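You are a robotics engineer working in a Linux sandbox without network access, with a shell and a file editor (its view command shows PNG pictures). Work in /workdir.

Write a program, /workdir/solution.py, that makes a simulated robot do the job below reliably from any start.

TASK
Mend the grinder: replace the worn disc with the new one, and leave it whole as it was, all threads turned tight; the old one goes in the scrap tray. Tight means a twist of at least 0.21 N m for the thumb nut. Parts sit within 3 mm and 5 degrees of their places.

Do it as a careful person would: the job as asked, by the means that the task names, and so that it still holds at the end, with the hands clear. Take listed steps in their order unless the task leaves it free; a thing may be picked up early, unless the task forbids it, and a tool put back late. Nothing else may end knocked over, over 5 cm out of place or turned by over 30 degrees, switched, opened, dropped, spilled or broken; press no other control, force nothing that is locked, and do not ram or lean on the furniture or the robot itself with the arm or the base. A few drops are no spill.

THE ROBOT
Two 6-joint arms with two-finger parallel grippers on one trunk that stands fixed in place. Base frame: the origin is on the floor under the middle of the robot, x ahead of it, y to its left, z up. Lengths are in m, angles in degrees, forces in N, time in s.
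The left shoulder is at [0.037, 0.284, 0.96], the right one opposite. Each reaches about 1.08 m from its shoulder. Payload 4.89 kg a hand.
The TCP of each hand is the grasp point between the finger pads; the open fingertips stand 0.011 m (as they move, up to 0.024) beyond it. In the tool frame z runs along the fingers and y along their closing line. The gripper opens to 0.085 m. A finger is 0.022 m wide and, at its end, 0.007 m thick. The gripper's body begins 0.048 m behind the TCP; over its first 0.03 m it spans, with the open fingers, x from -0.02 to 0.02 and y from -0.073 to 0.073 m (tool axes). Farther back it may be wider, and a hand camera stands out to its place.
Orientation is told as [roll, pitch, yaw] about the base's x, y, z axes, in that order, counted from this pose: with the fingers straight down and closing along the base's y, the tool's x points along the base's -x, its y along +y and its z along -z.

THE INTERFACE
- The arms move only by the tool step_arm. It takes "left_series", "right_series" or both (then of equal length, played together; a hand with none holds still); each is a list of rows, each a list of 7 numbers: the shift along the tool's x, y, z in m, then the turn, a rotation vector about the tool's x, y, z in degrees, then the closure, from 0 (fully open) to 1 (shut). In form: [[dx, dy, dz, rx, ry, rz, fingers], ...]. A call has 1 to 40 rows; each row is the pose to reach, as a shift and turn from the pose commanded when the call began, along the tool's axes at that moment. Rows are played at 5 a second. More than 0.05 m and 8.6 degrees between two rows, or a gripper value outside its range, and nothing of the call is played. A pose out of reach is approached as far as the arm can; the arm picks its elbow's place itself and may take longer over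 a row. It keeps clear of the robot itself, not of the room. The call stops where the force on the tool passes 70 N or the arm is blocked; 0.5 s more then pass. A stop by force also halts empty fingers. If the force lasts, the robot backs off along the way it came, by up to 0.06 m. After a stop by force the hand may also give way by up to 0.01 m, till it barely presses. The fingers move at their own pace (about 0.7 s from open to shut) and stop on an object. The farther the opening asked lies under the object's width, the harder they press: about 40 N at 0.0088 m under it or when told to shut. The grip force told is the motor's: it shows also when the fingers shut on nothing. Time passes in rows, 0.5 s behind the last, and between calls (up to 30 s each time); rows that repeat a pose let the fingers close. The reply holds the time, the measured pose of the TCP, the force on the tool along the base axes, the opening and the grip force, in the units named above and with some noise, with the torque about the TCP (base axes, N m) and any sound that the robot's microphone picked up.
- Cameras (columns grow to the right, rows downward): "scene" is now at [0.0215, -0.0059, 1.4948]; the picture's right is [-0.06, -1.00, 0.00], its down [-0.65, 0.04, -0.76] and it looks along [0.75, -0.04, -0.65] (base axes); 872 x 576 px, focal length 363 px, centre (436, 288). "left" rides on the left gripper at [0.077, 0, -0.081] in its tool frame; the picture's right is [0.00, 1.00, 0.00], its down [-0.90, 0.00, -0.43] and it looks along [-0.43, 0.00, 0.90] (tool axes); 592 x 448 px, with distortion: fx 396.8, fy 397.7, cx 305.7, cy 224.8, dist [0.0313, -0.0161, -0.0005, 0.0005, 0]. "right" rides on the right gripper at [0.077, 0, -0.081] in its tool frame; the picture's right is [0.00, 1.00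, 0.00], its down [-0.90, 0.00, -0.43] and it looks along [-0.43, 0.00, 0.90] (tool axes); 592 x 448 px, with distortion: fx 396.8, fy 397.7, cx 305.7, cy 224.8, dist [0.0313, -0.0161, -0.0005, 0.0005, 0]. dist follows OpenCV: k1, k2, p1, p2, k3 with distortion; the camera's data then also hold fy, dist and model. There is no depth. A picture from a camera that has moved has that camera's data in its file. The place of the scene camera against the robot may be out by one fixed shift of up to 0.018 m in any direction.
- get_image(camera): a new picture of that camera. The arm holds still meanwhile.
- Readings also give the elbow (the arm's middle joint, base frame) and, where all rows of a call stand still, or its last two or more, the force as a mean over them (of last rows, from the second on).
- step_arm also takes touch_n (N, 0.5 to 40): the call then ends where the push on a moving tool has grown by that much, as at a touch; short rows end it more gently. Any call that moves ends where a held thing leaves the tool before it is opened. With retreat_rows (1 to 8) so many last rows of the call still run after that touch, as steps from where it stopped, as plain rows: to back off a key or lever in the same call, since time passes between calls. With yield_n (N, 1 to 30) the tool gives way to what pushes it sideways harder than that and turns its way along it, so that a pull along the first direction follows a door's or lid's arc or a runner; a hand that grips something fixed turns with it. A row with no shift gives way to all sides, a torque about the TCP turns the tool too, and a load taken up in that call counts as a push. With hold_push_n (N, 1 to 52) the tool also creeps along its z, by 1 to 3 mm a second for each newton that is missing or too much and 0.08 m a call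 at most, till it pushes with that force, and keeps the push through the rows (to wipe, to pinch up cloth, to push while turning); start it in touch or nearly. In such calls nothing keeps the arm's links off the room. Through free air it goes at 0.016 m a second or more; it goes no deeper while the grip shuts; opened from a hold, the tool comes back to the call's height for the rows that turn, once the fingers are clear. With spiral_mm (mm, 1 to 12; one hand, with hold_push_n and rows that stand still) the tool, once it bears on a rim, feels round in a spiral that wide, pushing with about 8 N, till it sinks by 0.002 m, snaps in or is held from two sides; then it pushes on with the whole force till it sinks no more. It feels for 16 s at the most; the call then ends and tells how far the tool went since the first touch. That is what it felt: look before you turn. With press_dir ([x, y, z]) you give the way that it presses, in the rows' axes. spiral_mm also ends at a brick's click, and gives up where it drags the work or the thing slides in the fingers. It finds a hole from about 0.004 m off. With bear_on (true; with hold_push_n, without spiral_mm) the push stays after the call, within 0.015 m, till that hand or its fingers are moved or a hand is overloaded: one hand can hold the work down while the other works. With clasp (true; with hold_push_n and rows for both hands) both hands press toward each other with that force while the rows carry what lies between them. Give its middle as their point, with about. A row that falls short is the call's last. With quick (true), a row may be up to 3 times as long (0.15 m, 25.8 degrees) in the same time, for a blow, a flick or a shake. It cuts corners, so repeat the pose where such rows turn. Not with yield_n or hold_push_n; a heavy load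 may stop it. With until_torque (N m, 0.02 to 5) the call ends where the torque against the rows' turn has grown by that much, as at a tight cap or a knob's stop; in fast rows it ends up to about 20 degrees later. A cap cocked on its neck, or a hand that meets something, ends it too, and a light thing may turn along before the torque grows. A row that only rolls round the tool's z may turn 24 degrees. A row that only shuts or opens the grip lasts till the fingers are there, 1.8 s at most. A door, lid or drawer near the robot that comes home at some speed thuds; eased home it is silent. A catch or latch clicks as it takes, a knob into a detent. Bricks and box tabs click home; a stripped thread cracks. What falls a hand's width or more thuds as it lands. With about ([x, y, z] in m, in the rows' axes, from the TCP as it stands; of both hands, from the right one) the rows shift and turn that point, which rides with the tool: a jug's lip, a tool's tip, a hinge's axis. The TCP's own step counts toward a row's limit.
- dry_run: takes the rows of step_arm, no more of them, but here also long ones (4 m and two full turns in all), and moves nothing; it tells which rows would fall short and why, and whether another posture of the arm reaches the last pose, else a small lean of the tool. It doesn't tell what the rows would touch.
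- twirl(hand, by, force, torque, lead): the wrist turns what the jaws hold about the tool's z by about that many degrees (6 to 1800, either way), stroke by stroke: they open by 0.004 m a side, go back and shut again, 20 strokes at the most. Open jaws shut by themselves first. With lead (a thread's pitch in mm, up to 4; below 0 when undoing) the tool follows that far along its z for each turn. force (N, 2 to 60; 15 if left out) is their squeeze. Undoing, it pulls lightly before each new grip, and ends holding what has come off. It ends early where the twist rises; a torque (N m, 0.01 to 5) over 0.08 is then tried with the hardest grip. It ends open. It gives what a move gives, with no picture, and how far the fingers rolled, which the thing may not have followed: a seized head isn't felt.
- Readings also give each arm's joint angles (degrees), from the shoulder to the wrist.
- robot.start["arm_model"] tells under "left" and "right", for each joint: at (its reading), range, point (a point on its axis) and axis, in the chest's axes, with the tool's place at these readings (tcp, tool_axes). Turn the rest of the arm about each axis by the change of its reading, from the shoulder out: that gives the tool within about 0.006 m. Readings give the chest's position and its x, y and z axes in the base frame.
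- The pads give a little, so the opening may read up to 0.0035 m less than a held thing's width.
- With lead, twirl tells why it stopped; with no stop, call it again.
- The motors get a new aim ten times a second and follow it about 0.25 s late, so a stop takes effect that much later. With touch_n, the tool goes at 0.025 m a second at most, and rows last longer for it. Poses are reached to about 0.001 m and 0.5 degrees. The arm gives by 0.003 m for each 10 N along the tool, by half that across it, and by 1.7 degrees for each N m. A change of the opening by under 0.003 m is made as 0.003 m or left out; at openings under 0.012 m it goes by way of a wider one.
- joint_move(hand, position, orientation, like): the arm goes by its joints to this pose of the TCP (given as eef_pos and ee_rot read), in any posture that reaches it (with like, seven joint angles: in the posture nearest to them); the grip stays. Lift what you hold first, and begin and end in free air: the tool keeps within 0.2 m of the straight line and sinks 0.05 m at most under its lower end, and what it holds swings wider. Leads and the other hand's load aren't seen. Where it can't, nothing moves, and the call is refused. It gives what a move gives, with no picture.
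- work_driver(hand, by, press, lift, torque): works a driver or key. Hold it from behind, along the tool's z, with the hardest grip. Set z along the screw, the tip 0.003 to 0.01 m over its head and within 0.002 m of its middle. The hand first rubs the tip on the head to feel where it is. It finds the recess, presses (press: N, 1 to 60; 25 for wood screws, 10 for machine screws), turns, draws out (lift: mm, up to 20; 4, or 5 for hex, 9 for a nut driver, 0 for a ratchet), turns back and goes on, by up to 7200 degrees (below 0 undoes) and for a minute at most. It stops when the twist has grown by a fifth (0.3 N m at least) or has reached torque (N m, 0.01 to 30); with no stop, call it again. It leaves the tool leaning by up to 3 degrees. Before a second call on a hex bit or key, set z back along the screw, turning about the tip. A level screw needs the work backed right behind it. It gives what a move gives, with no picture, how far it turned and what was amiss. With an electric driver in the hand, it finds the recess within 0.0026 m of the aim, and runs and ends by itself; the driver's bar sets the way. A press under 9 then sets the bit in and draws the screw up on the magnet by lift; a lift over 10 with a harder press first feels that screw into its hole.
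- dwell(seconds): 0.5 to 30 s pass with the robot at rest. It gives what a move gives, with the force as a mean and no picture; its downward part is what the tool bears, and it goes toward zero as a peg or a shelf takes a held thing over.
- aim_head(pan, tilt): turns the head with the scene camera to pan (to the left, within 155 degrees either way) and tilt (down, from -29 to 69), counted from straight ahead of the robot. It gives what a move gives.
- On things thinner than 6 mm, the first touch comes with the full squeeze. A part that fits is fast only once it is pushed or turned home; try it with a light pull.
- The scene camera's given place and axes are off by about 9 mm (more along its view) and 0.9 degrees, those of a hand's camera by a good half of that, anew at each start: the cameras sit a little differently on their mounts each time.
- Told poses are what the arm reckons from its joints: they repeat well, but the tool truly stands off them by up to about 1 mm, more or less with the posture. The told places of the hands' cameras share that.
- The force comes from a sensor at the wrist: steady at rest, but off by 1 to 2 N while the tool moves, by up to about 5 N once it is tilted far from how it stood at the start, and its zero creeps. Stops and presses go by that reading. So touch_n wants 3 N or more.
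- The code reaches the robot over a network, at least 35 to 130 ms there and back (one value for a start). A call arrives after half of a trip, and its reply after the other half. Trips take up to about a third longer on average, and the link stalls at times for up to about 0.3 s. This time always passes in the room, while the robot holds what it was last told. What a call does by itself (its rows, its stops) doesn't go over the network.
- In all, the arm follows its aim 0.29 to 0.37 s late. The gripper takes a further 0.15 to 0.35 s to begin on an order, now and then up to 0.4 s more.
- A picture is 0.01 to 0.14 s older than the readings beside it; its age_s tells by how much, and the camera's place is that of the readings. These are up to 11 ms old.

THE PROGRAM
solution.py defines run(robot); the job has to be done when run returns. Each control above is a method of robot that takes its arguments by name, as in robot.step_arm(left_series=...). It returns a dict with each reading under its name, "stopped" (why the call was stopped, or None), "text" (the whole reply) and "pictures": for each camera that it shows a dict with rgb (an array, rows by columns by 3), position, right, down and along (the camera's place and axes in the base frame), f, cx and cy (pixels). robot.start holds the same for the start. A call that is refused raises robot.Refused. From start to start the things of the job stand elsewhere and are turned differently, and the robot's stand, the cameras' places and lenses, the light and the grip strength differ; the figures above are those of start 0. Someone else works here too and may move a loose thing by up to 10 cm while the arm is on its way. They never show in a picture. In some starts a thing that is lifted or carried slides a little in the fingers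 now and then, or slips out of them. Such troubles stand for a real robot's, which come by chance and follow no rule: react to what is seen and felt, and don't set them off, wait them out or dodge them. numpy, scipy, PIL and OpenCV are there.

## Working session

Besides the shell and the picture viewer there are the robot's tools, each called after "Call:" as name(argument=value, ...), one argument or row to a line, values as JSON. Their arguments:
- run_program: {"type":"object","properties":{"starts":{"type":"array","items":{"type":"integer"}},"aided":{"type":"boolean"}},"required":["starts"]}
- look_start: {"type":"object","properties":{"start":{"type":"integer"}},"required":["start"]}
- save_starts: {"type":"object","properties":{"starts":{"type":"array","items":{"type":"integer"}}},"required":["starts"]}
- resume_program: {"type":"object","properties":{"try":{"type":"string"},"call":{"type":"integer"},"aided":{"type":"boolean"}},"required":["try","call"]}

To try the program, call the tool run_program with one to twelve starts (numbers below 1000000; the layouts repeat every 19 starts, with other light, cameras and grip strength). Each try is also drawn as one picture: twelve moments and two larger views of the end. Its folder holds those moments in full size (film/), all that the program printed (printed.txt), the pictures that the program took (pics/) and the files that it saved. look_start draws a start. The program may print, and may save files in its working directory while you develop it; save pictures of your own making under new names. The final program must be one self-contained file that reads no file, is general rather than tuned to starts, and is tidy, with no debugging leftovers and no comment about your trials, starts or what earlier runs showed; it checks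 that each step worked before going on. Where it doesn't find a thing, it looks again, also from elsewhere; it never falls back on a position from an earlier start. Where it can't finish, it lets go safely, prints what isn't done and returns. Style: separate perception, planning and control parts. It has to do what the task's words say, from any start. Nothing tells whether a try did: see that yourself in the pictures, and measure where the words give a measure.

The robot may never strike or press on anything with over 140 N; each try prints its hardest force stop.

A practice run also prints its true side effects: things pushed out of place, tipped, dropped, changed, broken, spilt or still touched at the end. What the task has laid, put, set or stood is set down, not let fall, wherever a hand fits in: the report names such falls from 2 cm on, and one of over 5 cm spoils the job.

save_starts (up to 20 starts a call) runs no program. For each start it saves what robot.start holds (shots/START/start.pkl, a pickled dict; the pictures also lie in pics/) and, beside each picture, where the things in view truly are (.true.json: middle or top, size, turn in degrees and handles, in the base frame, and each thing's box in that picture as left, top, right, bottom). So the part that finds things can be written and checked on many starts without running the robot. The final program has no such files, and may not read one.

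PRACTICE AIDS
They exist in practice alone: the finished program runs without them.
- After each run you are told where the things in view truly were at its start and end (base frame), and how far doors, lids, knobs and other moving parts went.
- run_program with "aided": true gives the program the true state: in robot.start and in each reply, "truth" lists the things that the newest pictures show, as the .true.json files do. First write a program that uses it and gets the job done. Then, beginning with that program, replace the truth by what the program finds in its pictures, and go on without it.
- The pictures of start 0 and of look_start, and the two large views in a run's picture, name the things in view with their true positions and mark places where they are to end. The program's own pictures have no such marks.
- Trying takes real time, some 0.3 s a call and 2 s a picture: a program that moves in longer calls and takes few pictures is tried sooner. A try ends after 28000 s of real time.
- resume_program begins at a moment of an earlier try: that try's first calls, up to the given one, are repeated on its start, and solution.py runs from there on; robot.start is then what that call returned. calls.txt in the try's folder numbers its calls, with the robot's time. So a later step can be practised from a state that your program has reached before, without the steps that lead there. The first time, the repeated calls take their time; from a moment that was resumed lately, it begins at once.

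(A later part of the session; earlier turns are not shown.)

```bash
cd /workdir/dev; cat src/20_vision*
```

```text
# ---------------------------------------------------------------------------
# Perception: cameras
# ---------------------------------------------------------------------------

def hits_box(starts, end, low, high):
    """Which of the segments from `starts` to `end` pass through the box."""
    way = end - starts
    way = np.where(np.abs(way) < 1e-9, 1e-9, way)
    a, b = (low - starts) / way, (high - starts) / way
    enter = np.maximum(np.minimum(a, b).max(axis=1), 0)
    return enter < np.minimum(np.maximum(a, b).min(axis=1), 1)


def hits_cylinder(starts, end, x, y, radius, low, high):
    """Which of the segments from `starts` to `end` pass through the upright cylinder."""
    way = end - starts
    rise = np.where(np.abs(way[:, 2]) < 1e-9, 1e-9, way[:, 2])
    a, b = (low - starts[:, 2]) / rise, (high - starts[:, 2]) / rise
    first, last = np.maximum(np.minimum(a, b), 0), np.minimum(np.maximum(a, b), 1)
    offset, flat = starts[:, :2] - [x, y], way[:, :2]
    nearest = -(offset * flat).sum(axis=1) / ((flat ** 2).sum(axis=1) + 1e-12)
    nearest = np.minimum(np.maximum(nearest, first), last)
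    return (first < last) & (np.linalg.norm(offset + flat * nearest[:, None], axis=1) < radius)


class Mount:
    """How a camera truly sits against its told pose."""

    def __init__(self):
        self.error = Pose()
        self.known = False


class View:
    """One picture, the camera that took it and, for a hand camera, the hand."""

    DIRECTIONS = 8

    def __init__(self, picture, mount, tool=None, gap=None):
        self.rgb = np.ascontiguousarray(picture["rgb"])
        self.height, self.width = self.rgb.shape[:2]
        axes = np.column_stack([picture["right"], picture["down"], picture["along"]])
        self.told = Pose(picture["position"], Rotation.from_matrix(axes).as_matrix())
        if tool is not None:
            tool = Pose(tool.p, self.told.R @ HAND_CAMERA.R.T)
            self.told = tool * HAND_CAMERA
        self.focal = np.array([picture["f"], picture.get("fy", picture["f"])], float)
        self.centre = np.array([picture["cx"], picture["cy"]], float)
        self.dist = np.array(picture.get("dist", np.zeros(5)), float)
        self.mount, self.tool, self.gap = mount, tool, gap
        scaled = self.rgb.astype(np.float32) / 255
        self.lab = cv2.GaussianBlur(cv2.cvtColor(scaled, cv2.COLOR_RGB2Lab), (0, 0), 0.7)

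    @property
    def camera(self):
        return self.told * self.mount.error

    def project(self, points):
        camera = self.camera
        local = (np.asarray(points) - camera.p) @ camera.R
        depth = np.maximum(local[..., 2], 1e-3)
        x, y = np.clip(local[..., 0] / depth, -2, 2), np.clip(local[..., 1] / depth, -2, 2)
        k1, k2, p1, p2, k3 = self.dist
        r2 = x * x + y * y
        gain = 1 + r2 * (k1 + r2 * (k2 + r2 * k3))
        u = x * gain + 2 * p1 * x * y + p2 * (r2 + 2 * x * x)
        v = y * gain + 2 * p2 * x * y + p1 * (r2 + 2 * y * y)
        return np.stack([u, v], axis=-1) * self.focal + self.centre

    def pixel_size(self, point):
        return norm(point - self.camera.p) / self.focal[0]

    def inside(self, pixels, margin=3):
        u, v = pixels[..., 0], pixels[..., 1]
        return (u > margin) & (v > margin) & (u < self.width - 1 - margin) & (v < self.height - 1 - margin)

    def cells(self, pixels):
        """Row and column indices of pixels."""
        return (np.clip(pixels[..., 1] + 0.5, 0, self.height - 1).astype(int),
                np.clip(pixels[..., 0] + 0.5, 0, self.width - 1).astype(int))

    def sample(self, image, pixels):
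        """Values of `image` at an array of pixels with at least two dimensions."""
        pixels = pixels.astype(np.float32)
        return cv2.remap(image, pixels[..., 0], pixels[..., 1], cv2.INTER_LINEAR,
                         borderMode=cv2.BORDER_REPLICATE)

    def behind_fingers(self, points):
        hidden = np.zeros(len(points), bool)
        if self.tool is None:
            return hidden
        back = self.tool.inverse()
        points, eye = back.apply(points), back.apply(self.camera.p)
        slack = 0.001 if self.mount.known else 0.006
        inner, tip = self.gap / 2, finger_tip(self.gap)
        boxes = [((-0.011, inner + 0.001, -0.1), (0.011, inner + 0.008, tip)),
                 ((-0.008, inner + 0.001, -0.1), (0.008, inner + 0.017, tip - 0.004)),
                 ((-0.018, max(inner - 0.01, 0), -0.1), (0.018, 0.075, tip - 0.04))]
        for low, high in boxes:
            for mirror in ([1, 1, 1], [1, -1, 1]):
                hidden |= hits_box(points * mirror, eye * mirror,
                                   np.array(low) - slack, np.array(high) + slack)
        return hidden

    @cached_property
    def unhidden(self):
        """The pixels that show the room rather than the fingers."""
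        rows, columns = np.mgrid[2:self.height:4, 2:self.width:4]
        flat = (np.column_stack([columns.ravel(), rows.ravel()]) - self.centre) / self.focal
        far = self.camera.apply(np.column_stack([flat, np.ones(len(flat))]))
        hidden = self.behind_fingers(far).reshape(rows.shape).astype(np.uint8)
        return cv2.resize(hidden, (self.width, self.height), interpolation=cv2.INTER_NEAREST) == 0

    def tint(self, hue):
        """A map from 0 to 1 of how plainly each pixel has this hue."""
        a, b = self.lab[..., 1], self.lab[..., 2]
        along = a * np.cos(np.radians(hue)) + b * np.sin(np.radians(hue))
        aside = b * np.cos(np.radians(hue)) - a * np.sin(np.radians(hue))
        return np.clip((along - np.abs(aside) - 7) / 7, 0, 1)

    @cached_property
    def contrast(self):
        """For each edge direction, a map from 0 to 1 of how plain an edge is."""
        smooth = cv2.GaussianBlur(self.lab, (0, 0), 0.8)
        du = cv2.Sobel(smooth, cv2.CV_32F, 1, 0, scale=1 / 8)
        dv = cv2.Sobel(smooth, cv2.CV_32F, 0, 1, scale=1 / 8)
        whole = np.sqrt((du * du + dv * dv).sum(axis=2))
        maps = []
        for angle in np.arange(self.DIRECTIONS) * np.pi / self.DIRECTIONS:
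            slope = du * np.float32(np.cos(angle)) + dv * np.float32(np.sin(angle))
            across = np.linalg.norm(slope, axis=2)
            maps.append((across / (whole + 1e-3)) ** 4 * across / (across + 1.5))
        return np.array(maps)


# ---------------------------------------------------------------------------
# Perception: edge models, and how they are found and fitted in pictures
# ---------------------------------------------------------------------------

NEAR, FAR = 1, -1
LEAST_SCORE, LEAST_SUPPORT, GOOD_SUPPORT = 0.25, 0.45, 0.7


class Edges:
    """Points along edges of a part with their tangents; where `facing` is given,
    a point shows only from that side."""

    def __init__(self, points, tangents, facing=None):
        self.points, self.tangents = points, tangents
        self.facing = np.zeros_like(points) if facing is None else facing


def rim(radius, z, half=0, x=0.0):
    """A circular edge: all of it, or its NEAR or FAR half."""
    angles = np.linspace(0, 2 * np.pi, int(np.clip(radius * 3000, 32, 120)), endpoint=False)
    out = np.column_stack([np.cos(angles), np.sin(angles), 0 * angles])
    return Edges(out * radius + [x, 0, z], np.cross(UP, out), out * half)


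def square(side, z, half=0, x=0.0):
    """A square edge without its corners."""
    along = np.linspace(-0.38, 0.38, int(np.clip(side * 400, 6, 20)))[:, None] * side
    outs = np.array([(1, 0, 0), (0, 1, 0), (-1, 0, 0), (0, -1, 0)], float)
    points = [out * side / 2 + along * np.cross(UP, out) + [x, 0, z] for out in outs]
    outs = np.repeat(outs, len(along), axis=0)
    return Edges(np.vstack(points), np.cross(UP, outs), outs * half)


class Shape:
    """Model of a thing. `solids` are cylinders (x, y, radius, low, high) that hide what is behind;
    `blocks` are rounded boxes (x, y, half length, half width, radius, top) to keep clear of;
    `paint` is a hue with points that show it; `period` is the turn after which the thing
    looks the same (0: round)."""

    def __init__(self, edges, solids=(), blocks=(), paint=None, period=0):
        self.points = np.vstack([edge.points for edge in edges])
        self.tangents = np.vstack([edge.tangents for edge in edges])
        self.facing = np.vstack([edge.facing for edge in edges])
        self.solids, self.blocks, self.paint, self.period = solids, blocks, paint, period


class Body:
    """A shape at a pose."""

    def __init__(self, shape, pose, name=""):
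        self.shape, self.pose, self.name = shape, pose, name
        self.support = 0.0

    def hides(self, points, eye):
        back = self.pose.inverse()
        points, eye = back.apply(points), back.apply(eye)
        hidden = np.zeros(len(points), bool)
        for solid in self.shape.solids:
            hidden |= hits_cylinder(points, eye, *solid)
        return hidden

    def outline(self, view, others=()):
        """The edge points that show in the view (part's frame), their pixels and normals."""
        shape, eye = self.shape, view.camera.p
        points = self.pose.apply(shape.points)
        pixels = view.project(points)
        sight = eye - points
        sight /= np.linalg.norm(sight, axis=1, keepdims=True)
        facing = shape.facing @ self.pose.R.T
        shows = view.inside(pixels) & ~view.behind_fingers(points)
        shows &= ~facing.any(axis=1) | ((facing * sight).sum(axis=1) > 0.05)
        for body in (self, *others):
            shows &= ~body.hides(points + sight * 0.002, eye)
        along = view.project(points + shape.tangents @ self.pose.R.T * 1e-4) - pixels
        along /= np.linalg.norm(along, axis=1, keepdims=True) + 1e-12
        return shape.points[shows], pixels[shows], along[shows, ::-1] * [1, -1]


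def edge_scores(view, shape, axes, places):
    """How plainly the shape's edges show in the view, for each of the places."""
    keep = np.linspace(0, len(shape.points) - 1, min(len(shape.points), 90)).astype(int)
    offsets, tangents, facing = (a[keep] @ axes.T for a in (shape.points, shape.tangents, shape.facing))
    scores = []
    for some in np.array_split(places, len(places) // 1500 + 1):
        points = offsets + some[:, None]
        pixels = view.project(points)
        along = view.project(points + tangents * 1e-4) - pixels
        angles = np.arctan2(-along[..., 0], along[..., 1])
        layers = np.round(angles / np.pi * View.DIRECTIONS).astype(int) % View.DIRECTIONS
        rows, columns = view.cells(pixels)
        due = (facing * (view.camera.p - points)).sum(axis=2) >= 0
        shown = due & view.inside(pixels) & view.unhidden[rows, columns]
        plain = (view.contrast[layers, rows, columns] * shown).sum(axis=1)
        scores.append(plain / np.maximum(shown.sum(axis=1), 0.7 * due.sum(axis=1)))
    return np.concatenate(scores)


def paint_shares(view, shape, axes, places):
    """How much of the shape's painted surface shows its hue, for each of the places."""
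    hue, points = shape.paint
    pixels = view.project(points @ axes.T + places[:, None])
    rows, columns = view.cells(pixels)
    shown = view.inside(pixels) & view.unhidden[rows, columns]
    return (view.tint(hue)[rows, columns] * shown).sum(axis=1) / np.maximum(shown.sum(axis=1), len(points) / 2)


def search(view, body, span, rises=(0.0,), allowed=None):
    """Slide and turn the body over a level grid to where it shows best; returns that score."""
    shape, start = body.shape, body.pose
    step = 1.5 * view.pixel_size(start.p)
    ticks = np.arange(-np.ceil(span / step), np.ceil(span / step) + 1) * step
    places = start.p + np.stack(np.meshgrid(ticks, ticks, rises), axis=-1).reshape(-1, 3)
    places = places[view.inside(view.project(places), margin=-20)]
    if allowed is not None:
        places = places[allowed(places)]
    if shape.paint is not None and len(places):
        shares = paint_shares(view, shape, start.R, places)
        places = places[shares > max(0.35, shares.max() - 0.35)]
    if not len(places):
        return 0.0
    notch = np.degrees(step / np.linalg.norm(shape.points[:, :2], axis=1).max()) * 1.5
    best = 0.0
    for angle in np.arange(-shape.period / 2, shape.period / 2, notch) if shape.period else [0.0]:
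        axes = turn([0, 0, angle]) @ start.R
        scores = edge_scores(view, shape, axes, places)
        if scores.max() > best:
            best, body.pose = float(scores.max()), Pose(places[scores.argmax()], axes)
    return best


class Matches:
    """The picture's edges that lie within `reach` pixels of a body's outline."""

    def __init__(self, view, body, others, reach):
        self.view, self.body = view, body
        self.local, pixels, self.normals = body.outline(view, [b for b in others if b is not body])
        if not len(pixels):
            self.targets, self.weights = pixels, np.zeros(0)
            return
        ticks = np.arange(-reach - 1, reach + 1.01, 0.5)
        line = pixels[:, None] + self.normals[:, None] * ticks[:, None]
        aside = self.normals[:, None, ::-1] * [1, -1]
        profile = sum(view.sample(view.lab, line + aside * k) for k in (-1, 0, 1)) / 3
        slope = np.linalg.norm(profile[:, 2:] - profile[:, :-2], axis=2)
        left, middle, right = slope[:, :-2], slope[:, 1:-1], slope[:, 2:]
        ticks = ticks[2:-2]
        plain = middle / (middle + 4) * ((middle >= left) & (middle >= right) & (middle > 0.8))
        best = (plain * np.exp(-0.5 * (ticks / reach) ** 2)).argmax(axis=1)
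        left, middle, right, plain = (a[np.arange(len(best)), best] for a in (left, middle, right, plain))
        fine = np.clip(0.25 * (right - left) / (2 * middle - left - right + 1e-6), -0.25, 0.25)
        self.targets = pixels + self.normals * (ticks[best] + fine)[:, None]
        self.weights = plain

    def errors(self):
        pixels = self.view.project(self.body.pose.apply(self.local))
        return ((pixels - self.targets) * self.normals).sum(axis=1)


class Unknown:
    """A pose (an attribute of `owner`) that a fit may change, with how far it is
    expected to be off along (m) and about (degrees) its own axes; 0 holds an axis."""

    def __init__(self, owner, spreads, attribute="pose"):
        self.owner, self.attribute = owner, attribute
        self.start = getattr(owner, attribute)
        self.spreads = np.array(spreads, float)
        self.free = np.flatnonzero(self.spreads)

    def set(self, values):
        step = np.zeros(6)
        step[self.free] = values * self.spreads[self.free]
        setattr(self.owner, self.attribute, self.start.nudged(step))


def fit(views, bodies, unknowns, others=(), reaches=(4, 3, 2, 1.5, 1.5)):
    """Adjust the unknowns till the bodies' edges lie on those of the pictures.
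    Leaves in each body the share of its outline that found an edge."""
    splits = np.cumsum([len(unknown.free) for unknown in unknowns])
    values = np.zeros(splits[-1])

    def errors(trial):
        for unknown, part in zip(unknowns, np.split(trial, splits[:-1])):
            unknown.set(part)
        return np.concatenate([match.errors() for match in matches])

    for reach in reaches:
        matches = [Matches(view, body, [*bodies, *others], reach) for view in views for body in bodies]
        plain = np.concatenate([match.weights for match in matches])
        base = errors(values)
        slopes = np.column_stack([(errors(values + step) - base) / 1e-3
                                  for step in np.eye(len(values)) * 1e-3])
        change = np.zeros(len(values))
        for _ in range(6):
            weights = plain / (1 + ((base + slopes @ change) / (0.35 * reach)) ** 2) ** 2
            weighted = slopes.T * weights
            change = -np.linalg.solve(weighted @ slopes + np.eye(len(values)), weighted @ base + values)
        values = values + change
        errors(values)
    for body in bodies:
        found = np.concatenate([(match.weights > 0.2) & (np.abs(match.errors()) < 1.0)
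                                for match in matches if match.body is body])
        body.support = found.sum() / max(len(found), 24)


def detect(view, body, span, others=(), rises=(0.0,), allowed=None, rise_spread=0.0007):
    """Look for a body within `span` of its pose, which stays as it was if the body isn't found."""
    before = body.pose
    if search(view, body, span, rises, allowed) > LEAST_SCORE:
        spreads = [0.005, 0.005, rise_spread, 0, 0, 5 if body.shape.period else 0]
        fit([view], [body], [Unknown(body, spreads)], others, reaches=(3, 2, 1.5, 1.5))
        if body.support > LEAST_SUPPORT:
            return True
    body.pose = before
    return False
```

```bash
cd /workdir/dev; cat src/25_shapes* src/30_measure*
```

```text
# ---------------------------------------------------------------------------
# Perception: the models of the things. Each has its origin in the middle of its foot;
# the grinder's is on the spindle's flange, with x toward the feeder's post.
# ---------------------------------------------------------------------------

BLUE, GREEN, RED = -92, 144, 35
POST = 0.098
SOCKET = 0.052


def post(radius, top, x=0.0):
    """A round block."""
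    return x, 0.0, 0.0, 0.0, radius, top


def disc_shape(paint):
    return Shape([rim(0.05, 0.007), rim(0.019, 0.024), rim(0.0189, 0.007, NEAR), rim(0.0063, 0.023)],
                 solids=[(0, 0, 0.049, 0, 0.0065), (0, 0, 0.0185, 0, 0.0235)],
                 blocks=[post(0.05, 0.007), post(0.02, 0.024)], paint=paint)


WORN_DISC = disc_shape(None)
NEW_DISC = disc_shape((GREEN, rim(0.04, 0.007).points[::8]))
WASHER = Shape([rim(0.0167, 0.0084), rim(0.0168, 0.0003, NEAR), rim(0.0069, 0.0084)],
               solids=[(0, 0, 0.016, 0, 0.008)], blocks=[post(0.0175, 0.009)])
NUT = Shape([rim(0.0142, 0.0179), rim(0.0145, 0.0005, NEAR)],
            solids=[(0, 0, 0.014, 0, 0.0175)], blocks=[post(0.015, 0.018)])
GUARD = Shape([rim(0.044, 0.04), rim(0.047, 0.04), rim(0.0804, 0.0086)],
              solids=[(0, 0, 0.046, 0.02, 0.0395)],
              blocks=[post(0.0805, 0.01), post(0.066, 0.024), post(0.047, 0.04)],
              paint=(BLUE, rim(0.066, 0.016).points[::8]))
FEEDER = Shape([rim(0.0159, 0.061), rim(0.0158, 0.052, NEAR), rim(0.0229, 0.0018, NEAR),
                square(0.02, 0.028, x=SOCKET)],
               solids=[(0, 0, 0.022, 0, 0.046), (0, 0, 0.015, 0, 0.0605), (SOCKET, 0, 0.0095, 0, 0.0275)],
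               blocks=[post(0.024, 0.061), (0.04, 0, 0.022, 0.01, 0, 0.028), (0, -0.028, 0, 0, 0.007, 0.02)],
               paint=(BLUE, rim(0.009, 0.061).points[::4]), period=360)
TRAY = Shape([square(0.15, 0.028), square(0.15, 0.0, NEAR)], blocks=[(0, 0, 0.075, 0.075, 0, 0.028)],
             paint=(RED, rim(0.064, 0.016).points[::8]), period=90)

BOWL_EDGES = [rim(0.08, 0.006), rim(0.076, 0.0048, NEAR), rim(0.0762, -0.01, FAR)]
GRINDER_BLOCKS = [(0.008, 0, 0.107, 0.085, 0, -0.012), post(0.08, 0.006), post(0.006, 0.045),
                  (POST, 0, 0.008, 0.008, 0, 0.084)]
BARE_GRINDER = Shape([*BOWL_EDGES, rim(0.022, 0.0003), rim(0.003, 0.045)],
                     solids=[(0, 0, 0.006, 0, 0.03)], blocks=GRINDER_BLOCKS)
OPEN_GRINDER = Shape([*BOWL_EDGES, rim(0.0142, 0.0509)], solids=[(0, 0, 0.014, 0, 0.0505)])


# ---------------------------------------------------------------------------
# Perception: measurements for the job
# ---------------------------------------------------------------------------

def calibrate(views, guard, nut, feeder):
    """From views of the whole grinder, find both how the camera is mounted and where the parts are."""
    mount, slopes, sights = views[0].mount, [], []
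    for view in views:
        seen = Body(guard.shape, guard.pose)
        if detect(view, seen, 0.03, rises=np.linspace(-0.02, 0.02, 11), rise_spread=0.005):
            slopes.append(np.hstack([np.eye(3), -view.camera.R]))
            sights.append(seen.pose.p)
    if len(sights) < 3:
        return False
    slopes.append(np.hstack([np.zeros((3, 3)), 0.1 * np.eye(3)]))
    sights.append(np.zeros(3))
    place, offset = np.split(np.linalg.lstsq(np.vstack(slopes), np.concatenate(sights), rcond=None)[0], 2)
    guard.pose, mount.error = Pose(place), mount.error * Pose(offset)
    fit(views, [guard], [Unknown(mount, MOUNT_SPREADS, "error"), Unknown(guard, [0.005] * 3 + [0] * 3)],
        reaches=(6, 4, 3, 2))
    mount.known = True
    nut.pose, feeder.pose = guard.pose * nut.seat, guard.pose.raised(feeder.seat.p[2])
    if not any(detect(view, feeder, 0.07, rise_spread=0.002) for view in views):
        return False
    fit(views, [guard, nut, feeder],
        [Unknown(mount, MOUNT_SPREADS, "error"), Unknown(guard, [0.003] * 3 + [0] * 3),
         Unknown(nut, [0.002] * 3 + [0] * 3), Unknown(feeder, [0.003] * 3 + [1, 3, 3])])
    return min(guard.support, nut.support, feeder.support) > LEAST_SUPPORT


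def grinder_pose(guard, nut, feeder):
    """The grinder's frame, from the parts that sit on it."""
    socket = feeder.pose.apply([SOCKET, 0, 0.014])
    return upright([*nut.pose.p[:2], guard.pose.p[2]], heading(socket - nut.pose.p))


def measure_held(view, part, others):
    """Fit a part that is in the fingers, where it can slide and swivel between the pads."""
    start, best = part.pose, None
    pads = view.tool * Pose([0, 0, 0.016])
    slides = sorted(product((0, -0.004, 0.004), (0, 0.004, 0.008, -0.004), (0, -8, 8, -16, 16, -26, 26)),
                    key=lambda slide: norm(np.divide(slide, (0.004, 0.004, 8))))
    for x, z, angle in slides:
        part.pose = pads * Pose([x, 0, z], turn([0, angle, 0])) * pads.inverse() * start
        scale = 0.001 / view.pixel_size(part.pose.apply(part.shape.points).mean(axis=0))
        reaches = (4, 3, 2, 1.5, 1.5) if best is None else (3 * scale, 2 * scale, 4, 3, 2, 1.5)
        fit([view], [part], [Unknown(part, [0.002, 0.0004, 0.002, 0.5, 3, 0.5 * bool(part.shape.period)])],
            others, reaches)
        if best is None or part.support > best[0] + 0.08:
            best = part.support, part.pose
        if best[0] > GOOD_SUPPORT:
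            break
    part.support, part.pose = best
    if part.support < LEAST_SUPPORT:
        part.pose = start
    return part.support >= LEAST_SUPPORT


class BareTable:
    """Where the table top shows bare in a picture, round about a frame that lies on it."""

    CELL, HALF = 0.005, np.array([0.35, 0.8])

    def __init__(self, view, frame):
        self.frame = frame
        x, y = np.meshgrid(*(np.arange(-half, half, self.CELL) for half in self.HALF), indexing="ij")
        pixels = view.project(frame.apply(np.stack([x, y, 0 * x], axis=-1)))
        lab = cv2.GaussianBlur(view.sample(view.lab, pixels), (0, 0), 0.8)
        beside = (np.abs(x) < 0.1) & (np.abs(y) < 0.5) & view.inside(pixels)
        off = lab - np.median(lab[beside], axis=0)
        slope = np.sqrt(sum(np.square(np.gradient(lab, axis=axis)).sum(axis=2) for axis in (0, 1)))
        plain = (slope < 1.6) & (np.abs(off[..., 0]) < 18) & (np.linalg.norm(off[..., 1:], axis=2) < 7)
        _, patches = cv2.connectedComponents((plain & view.inside(pixels)).astype(np.uint8), connectivity=4)
        counts = np.bincount(patches[beside], minlength=patches.max() + 1)
        bare = (patches > 0) & (counts[patches] > 0.1 * beside.sum())
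        self.distances = cv2.distanceTransform(np.pad(bare, 1).astype(np.uint8), cv2.DIST_L2, 5)[1:-1, 1:-1]

    def room(self, places):
        """The distance from each place to the nearest thing or edge."""
        cells = np.round((self.frame.inverse().apply(places)[:, :2] + self.HALF) / self.CELL).astype(int)
        cells = np.clip(cells, 0, np.array(self.distances.shape) - 1)
        return self.distances[cells[:, 0], cells[:, 1]] * self.CELL
```

```bash
cd /workdir/dev; cat src/40_plan* src/50_arm*
```

```text
# ---------------------------------------------------------------------------
# Planning: the parts, and what is known of the bench
# ---------------------------------------------------------------------------

TABLE_GUESS = 0.74
FLANGE_HEIGHT = 0.062
TRAY_FLOOR = 0.004
NUT_HEIGHT = 0.018
PITCH, THREAD = 0.00125, 0.0084


class Grip(namedtuple("Grip", "width opening low high x y", defaults=(0.0, 0.0))):
    """How a part is held: by upright faces `width` apart, from the height `low` to `high`,
    at (x, y) in its frame."""

    def pose(self, lean, flank=1):
        """The tool's pose in the part's frame."""
        axes, slant = attitude(0, lean), np.radians(lean)
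        tips = [self.x + np.tan(slant) * (self.high - self.low) / 2, self.y * flank,
                self.low + FINGER_HALF_WIDTH * np.sin(slant)]
        return Pose(tips - axes[:, 2] * finger_tip(self.width), axes)


class Part(Body):
    """A part that the robot handles; `seat` is its place in the grinder's frame."""

    def __init__(self, name, shape, grip, seat):
        super().__init__(shape, None, name)
        self.grip, self.seat = grip, Pose(seat)
        self.height = max(block[5] for block in shape.blocks)
        self.radius = max(np.hypot(abs(x) + length, abs(y) + width) + radius
                          for x, y, length, width, radius, _ in shape.blocks)
        grid = np.array(list(product(np.arange(-0.09, 0.091, 0.006), repeat=2)))
        covered = np.min([block_distances(block, grid) for block in shape.blocks], axis=0) < 0.001
        self.underside = np.pad(grid[covered], ((0, 0), (0, 1)))


def block_distances(block, points):
    """Level distances from points (in the block's frame) to a block."""
    x, y, length, width, radius, _ = block
    beyond = np.maximum(np.abs(points[..., :2] - [x, y]) - [length, width], 0)
    return np.linalg.norm(beyond, axis=-1) - radius


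class Bench:
    """Where everything was last seen."""

    def __init__(self):
        hub = Grip(0.0392, 0.058, 0.01, 0.024)
        self.worn = Part("worn disc", WORN_DISC, hub, (0, 0, 0))
        self.new = Part("new disc", NEW_DISC, hub, (0, 0, 0))
        self.washer = Part("clamp washer", WASHER, Grip(0.0352, 0.052, 0.0025, 0.009), (0, 0, 0.024))
        self.nut = Part("thumb nut", NUT, Grip(0.0297, 0.046, 0.003, 0.018), (0, 0, 0.033))
        self.guard = Part("splash guard", GUARD, Grip(0.0047, 0.02, 0.028, 0.04, y=0.0455), (0, 0, 0))
        self.feeder = Part("drip feeder", FEEDER, Grip(0.02, 0.04, 0.007, 0.028, x=SOCKET),
                           (POST - SOCKET, 0, 0.058))
        self.tray = Body(TRAY, None, "scrap tray")
        self.grinder = Body(BARE_GRINDER, None)
        self.bare_table = None

    @property
    def table(self):
        return self.grinder.pose.p[2] - FLANGE_HEIGHT

    def things(self, but=None):
        every = (self.grinder, self.tray, self.worn, self.new, self.washer, self.nut, self.guard, self.feeder)
        return [thing for thing in every if thing is not but and thing.pose is not None]

    def blocks(self, points, but=None):
        """For each block on the bench, its level distances from the points and its top."""
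        for thing in self.things(but):
            local = upright(thing.pose.p, thing.pose.yaw).inverse().apply(points)
            for block in thing.shape.blocks:
                yield block_distances(block, local), thing.pose.p[2] + block[5]

    def heights(self, points, but=None, margin=0.005):
        """The height of what stands at or right beside each point."""
        heights = np.full(len(points), self.table)
        for distances, top in self.blocks(points, but):
            heights[(distances < margin) & (heights < top)] = top
        return heights

    def room(self, places, but=None):
        """The level distance from each place to the nearest thing."""
        return np.min([distances for distances, _ in self.blocks(places, but)], axis=0)

    def on_spindle(self, part):
        return norm((part.pose.p - self.grinder.pose.p)[:2]) < 0.004

    def in_tray(self, part):
        x, y, z = self.tray.pose.inverse().apply(part.pose.p)
        return max(abs(x), abs(y)) < 0.075 - part.radius and abs(z - TRAY_FLOOR) < 0.004


# ---------------------------------------------------------------------------
# Planning: reach, viewpoints, grips, ways and places
# ---------------------------------------------------------------------------

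LEANS = (0, 5, 10, 15, 20)
Plan = namedtuple("Plan", "side held start goal")


def reach_left(side, tool):
    """How far the arm is from being stretched out with its tool at this pose (m)."""
    wrist = tool.p - 0.242 * tool.R[:, 2] - SHOULDER[side]
    outward = 1 if side == "left" else -1
    swing = heading(wrist) + outward * np.degrees(np.arcsin(min(1, 0.133 / norm(wrist[:2]))))
    forward, across = turn([0, 0, swing])[:, 0], turn([0, 0, swing])[:, 1]
    link = np.cross(tool.R[:, 2], across)
    end = wrist - 0.1 * link / norm(link)
    return 0.817 - float(np.hypot(end @ forward, end[2]))


def reaches(side, tool):
    return reach_left(side, tool) > 0.008


def viewpoint(side, point, distance, yaw=0.0, lean=0.0):
    """A tool pose whose camera looks at `point` from this far, leaning more if the reach needs it."""
    for more in range(0, 31, 5):
        axes = attitude(yaw, lean + more)
        pose = Pose(point - axes @ (HAND_CAMERA.p + HAND_CAMERA.R[:, 2] * distance), axes)
        if reaches(side, pose):
            return pose
    return None


def hand_underside(gap):
    """Points on the hand that meet things first, in the tool's frame."""
    inner, tip = gap / 2, finger_tip(gap)
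    levels = [((-0.011, 0, 0.011), (inner, inner + 0.007), tip),
              ((-0.008, 0, 0.008), (inner + 0.015,), tip - 0.012),
              ((-0.02, -0.01, 0, 0.01, 0.02), np.arange(inner, inner + 0.04, 0.008), tip - 0.045),
              (np.arange(-0.03, 0.11, 0.01), np.arange(0.005, 0.05, 0.01), -0.052)]
    return np.array([(x, y * sign, z) for xs, ys, z in levels for x, y, sign in product(xs, ys, (1, -1))])


def headroom(bench, tool, points, but=None):
    """How far the points (tool's frame) stand above what is under them."""
    points = tool.apply(points)
    return float((points[:, 2] - bench.heights(points, but)).min())


def best_turn(bench, side, part, place, held, yaw):
    """`place`, turned (if the part is round) so that the hand fits there, as near to `yaw` as can be."""
    hand = hand_underside(part.grip.opening)
    for more in [None] if part.shape.period else sorted(range(-90, 91, 15), key=abs):
        turned = place if more is None else place.nudged([0, 0, 0, 0, 0, wrap(yaw + more - place.yaw)])
        tool = turned * held.inverse()
        if reaches(side, tool) and reaches(side, tool.raised(0.07)) and headroom(bench, tool, hand, part) > 0:
            return turned
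    return None


def plan_grip(bench, side, part, goal, leans=LEANS, goal_yaw=0.0):
    """A grip with which this hand can take the part to the goal, or None."""
    outward = 1 if side == "left" else -1
    for lean, flank in product(leans, (outward, -outward) if part.grip.y else (1,)):
        held = part.grip.pose(lean, flank).inverse()
        start = best_turn(bench, side, part, part.pose, held, 0.0)
        end = start and best_turn(bench, side, part, goal, held, goal_yaw)
        if end:
            return Plan(side, held, start, end)
    return None


def parking_place(bench, side, part, shunned=()):
    """A bare place on the table beside the grinder, as near as can be, or None."""
    grid = np.array(list(product(np.arange(-0.12, 0.101 - part.radius, 0.01), np.arange(-0.6, 0.601, 0.01),
                                 [-FLANGE_HEIGHT])))
    places = bench.grinder.pose.apply(grid)
    room = np.minimum(bench.bare_table.room(places), bench.room(places, but=part))
    for place in shunned:
        room = np.minimum(room, np.linalg.norm(places - place, axis=1) - 0.03)
    spare = room - max(part.radius, 0.035)
    across = grid[:, 1] * (1 if side == "left" else -1) < 0
    costs = np.linalg.norm(grid[:, :2], axis=1) + 0.15 * across - 3 * np.minimum(spare, 0.055)
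    for index in np.argsort(costs):
        if spare[index] > 0.03:
            place = upright(places[index], bench.grinder.pose.yaw)
            if reach_left(side, (place * part.grip.pose(0)).raised(0.15)) > 0.04:
                return place
    return None


def route(bench, start, end, points, clearance, floor, but=None):
    """Tool poses from `start` to `end` that keep the points (tool's frame) `clearance` above all things
    and `floor` above the table."""
    shift, twist = end.p - start.p, turn_vector(end.R @ start.R.T)
    count = int(max(np.ceil(norm(shift[:2]) / 0.02), np.ceil(norm(twist) / 8), 1))
    poses = [Pose(start.p + shift * k / count, turn(twist * k / count) @ start.R) for k in range(count + 1)]
    needs = np.array([pose.p[2] + max(clearance - headroom(bench, pose, points, but),
                                      bench.table + floor - pose.apply(points)[:, 2].min()) for pose in poses])
    needs = np.max([needs, np.r_[needs[1:], needs[-1]], np.r_[needs[0], needs[:-1]]], axis=0)
    needs[0], needs[-1] = max(needs[0], start.p[2]), max(needs[-1], end.p[2])
    steps = np.arange(count + 1)
    heights = (needs - 0.025 * np.abs(steps[:, None] - steps)).max(axis=1)
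    return [pose.at_height(z) for pose, z in zip(poses, heights)] + [end]


# ---------------------------------------------------------------------------
# Control: one arm
# ---------------------------------------------------------------------------

class Mishap(Exception):
    """A step went wrong, and may be tried again."""


class Stuck(Exception):
    """The job can't go on."""


class Arm:
    """Moves one hand through absolute poses and keeps its readings. The robot takes steps from
    the pose last commanded, so that pose (`aim`) is kept track of, with a `doubt` for each axis."""

    def __init__(self, robot, side):
        self.robot, self.side = robot, side
        self.mount = Mount()
        self.home = Pose([0.42, 0.55 if side == "left" else -0.55, 1.05], attitude())
        self.read(robot.start)
        self.aim, self.doubt = self.pose, np.full(6, 0.5)
        self.closure = 1.0 if self.squeeze > 5 else float(np.clip(1 - self.gap / MAX_GAP, 0, 1))

    def read(self, reply):
        axes = Rotation.from_euler("xyz", reply[self.side + "_ee_rot"], degrees=True).as_matrix()
        self.pose = Pose(reply[self.side + "_eef_pos"], axes @ FINGERS_DOWN)
        self.twist = reply[self.side + "_ft_torque"][2]
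        self.gap = reply[self.side + "_finger_gap"]
        self.squeeze = reply[self.side + "_finger_force"]
        self.wrist = reply[self.side + "_joint angles"][-1]

    def play(self, steps, **options):
        """One call; `steps` are shifts and turns from the present aim. True if it ran to its end."""
        rows = [[*map(float, step), self.closure] for step in steps]
        reply = self.robot.step_arm(**{self.side + "_series": rows}, **options)
        self.read(reply)
        whole = not reply["stopped"] and "out of reach" not in reply["text"]
        if whole and "hold_push_n" not in options:
            self.aim = self.aim.nudged(steps[-1])
        elif "on the row's line" in (reply["stopped"] or ""):
            self.aim = self.reached(steps)
            self.doubt += [0.1, 0.1, 2.0, 0.1, 0.1, 0.1]
        else:
            self.aim, self.doubt = self.pose, np.full(6, 2.0)
        return whole

    def reached(self, steps):
        """The pose on the path of `steps` that is nearest to where the tool stands."""
        path = np.vstack([np.zeros(6), steps])
        where = np.linspace(0, len(steps), 20 * len(steps) + 1)
        fine = np.column_stack([np.interp(where, np.arange(len(path)), axis) for axis in path.T])
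        here = self.aim.inverse() * self.pose
        angles = (Rotation.from_rotvec(fine[:, 3:], degrees=True).inv() * Rotation.from_matrix(here.R)).magnitude()
        return self.aim.nudged(fine[(((fine[:, :3] - here.p) ** 2).sum(axis=1) + (0.1 * angles) ** 2).argmin()])

    def move(self, *goals, pace=0.035, rest=0, **options):
        """Go straight through the goals, `pace` m a row. True if the last one was reached."""
        path, last = [], self.aim
        for goal in goals:
            shift, twist = goal.p - last.p, turn_vector(goal.R @ last.R.T)
            count = int(max(1, np.ceil(norm(shift) / pace), np.ceil(norm(twist) / 8.2)))
            path += [Pose(last.p + shift * k / count, turn(twist * k / count) @ last.R)
                     for k in range(1, count + 1)]
            last = goal
        path += [last] * rest
        for first in range(0, len(path), 40):
            back = self.aim.inverse()
            local = [back * pose for pose in path[first:first + 40]]
            if not self.play([np.r_[pose.p, turn_vector(pose.R)] for pose in local], **options):
                return False
        return True

    def travel(self, *goals, rest=2):
        """A move through free air, which also trues up the reckoning of the commanded pose."""
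        far = norm(goals[-1].p - self.aim.p) > 0.03
        if not self.move(*goals, rest=rest):
            raise Mishap(f"the {self.side} arm was stopped on its way")
        if far and rest:
            gain = self.doubt / (self.doubt + 1)
            off = np.r_[self.pose.p - self.aim.p, turn_vector(self.pose.R @ self.aim.R.T)] * gain
            self.aim = Pose(self.aim.p + off[:3], turn(off[3:]) @ self.aim.R)
            self.doubt *= 1 - gain

    def touches(self, goal, force=4.0, pace=0.004):
        """Go toward the goal with care. True if something was met on the way."""
        return not self.move(goal, pace=pace, touch_n=force)

    def feel_for_hole(self):
        """Press down lightly and circle till what is held sinks."""
        self.play([np.zeros(6)] * 5, hold_push_n=6, spiral_mm=4, press_dir=(self.aim.R.T @ -UP).tolist())

    def roll(self, angle, pitch=0.0, **options):
        """Turn about the tool's own axis (above 0: screwing in), following a thread of this pitch."""
        count = int(np.ceil(abs(angle) / 24)) or 1
        whole = np.array([0, 0, pitch * angle / 360, 0, 0, angle])
        return self.play([whole * k / count for k in range(1, count + 1)], **options)

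    def open(self, gap=MAX_GAP):
        closure = float(np.clip(1 - gap / MAX_GAP, 0, 1))
        if closure != self.closure:
            self.closure = closure
            self.play([np.zeros(6)])

    def shut(self):
        self.closure = 1.0
        self.play([np.zeros(6)] * 2)

    def look(self):
        picture = self.robot.get_image(camera=self.side)["pictures"][self.side]
        return View(picture, self.mount, self.pose, self.gap)
```

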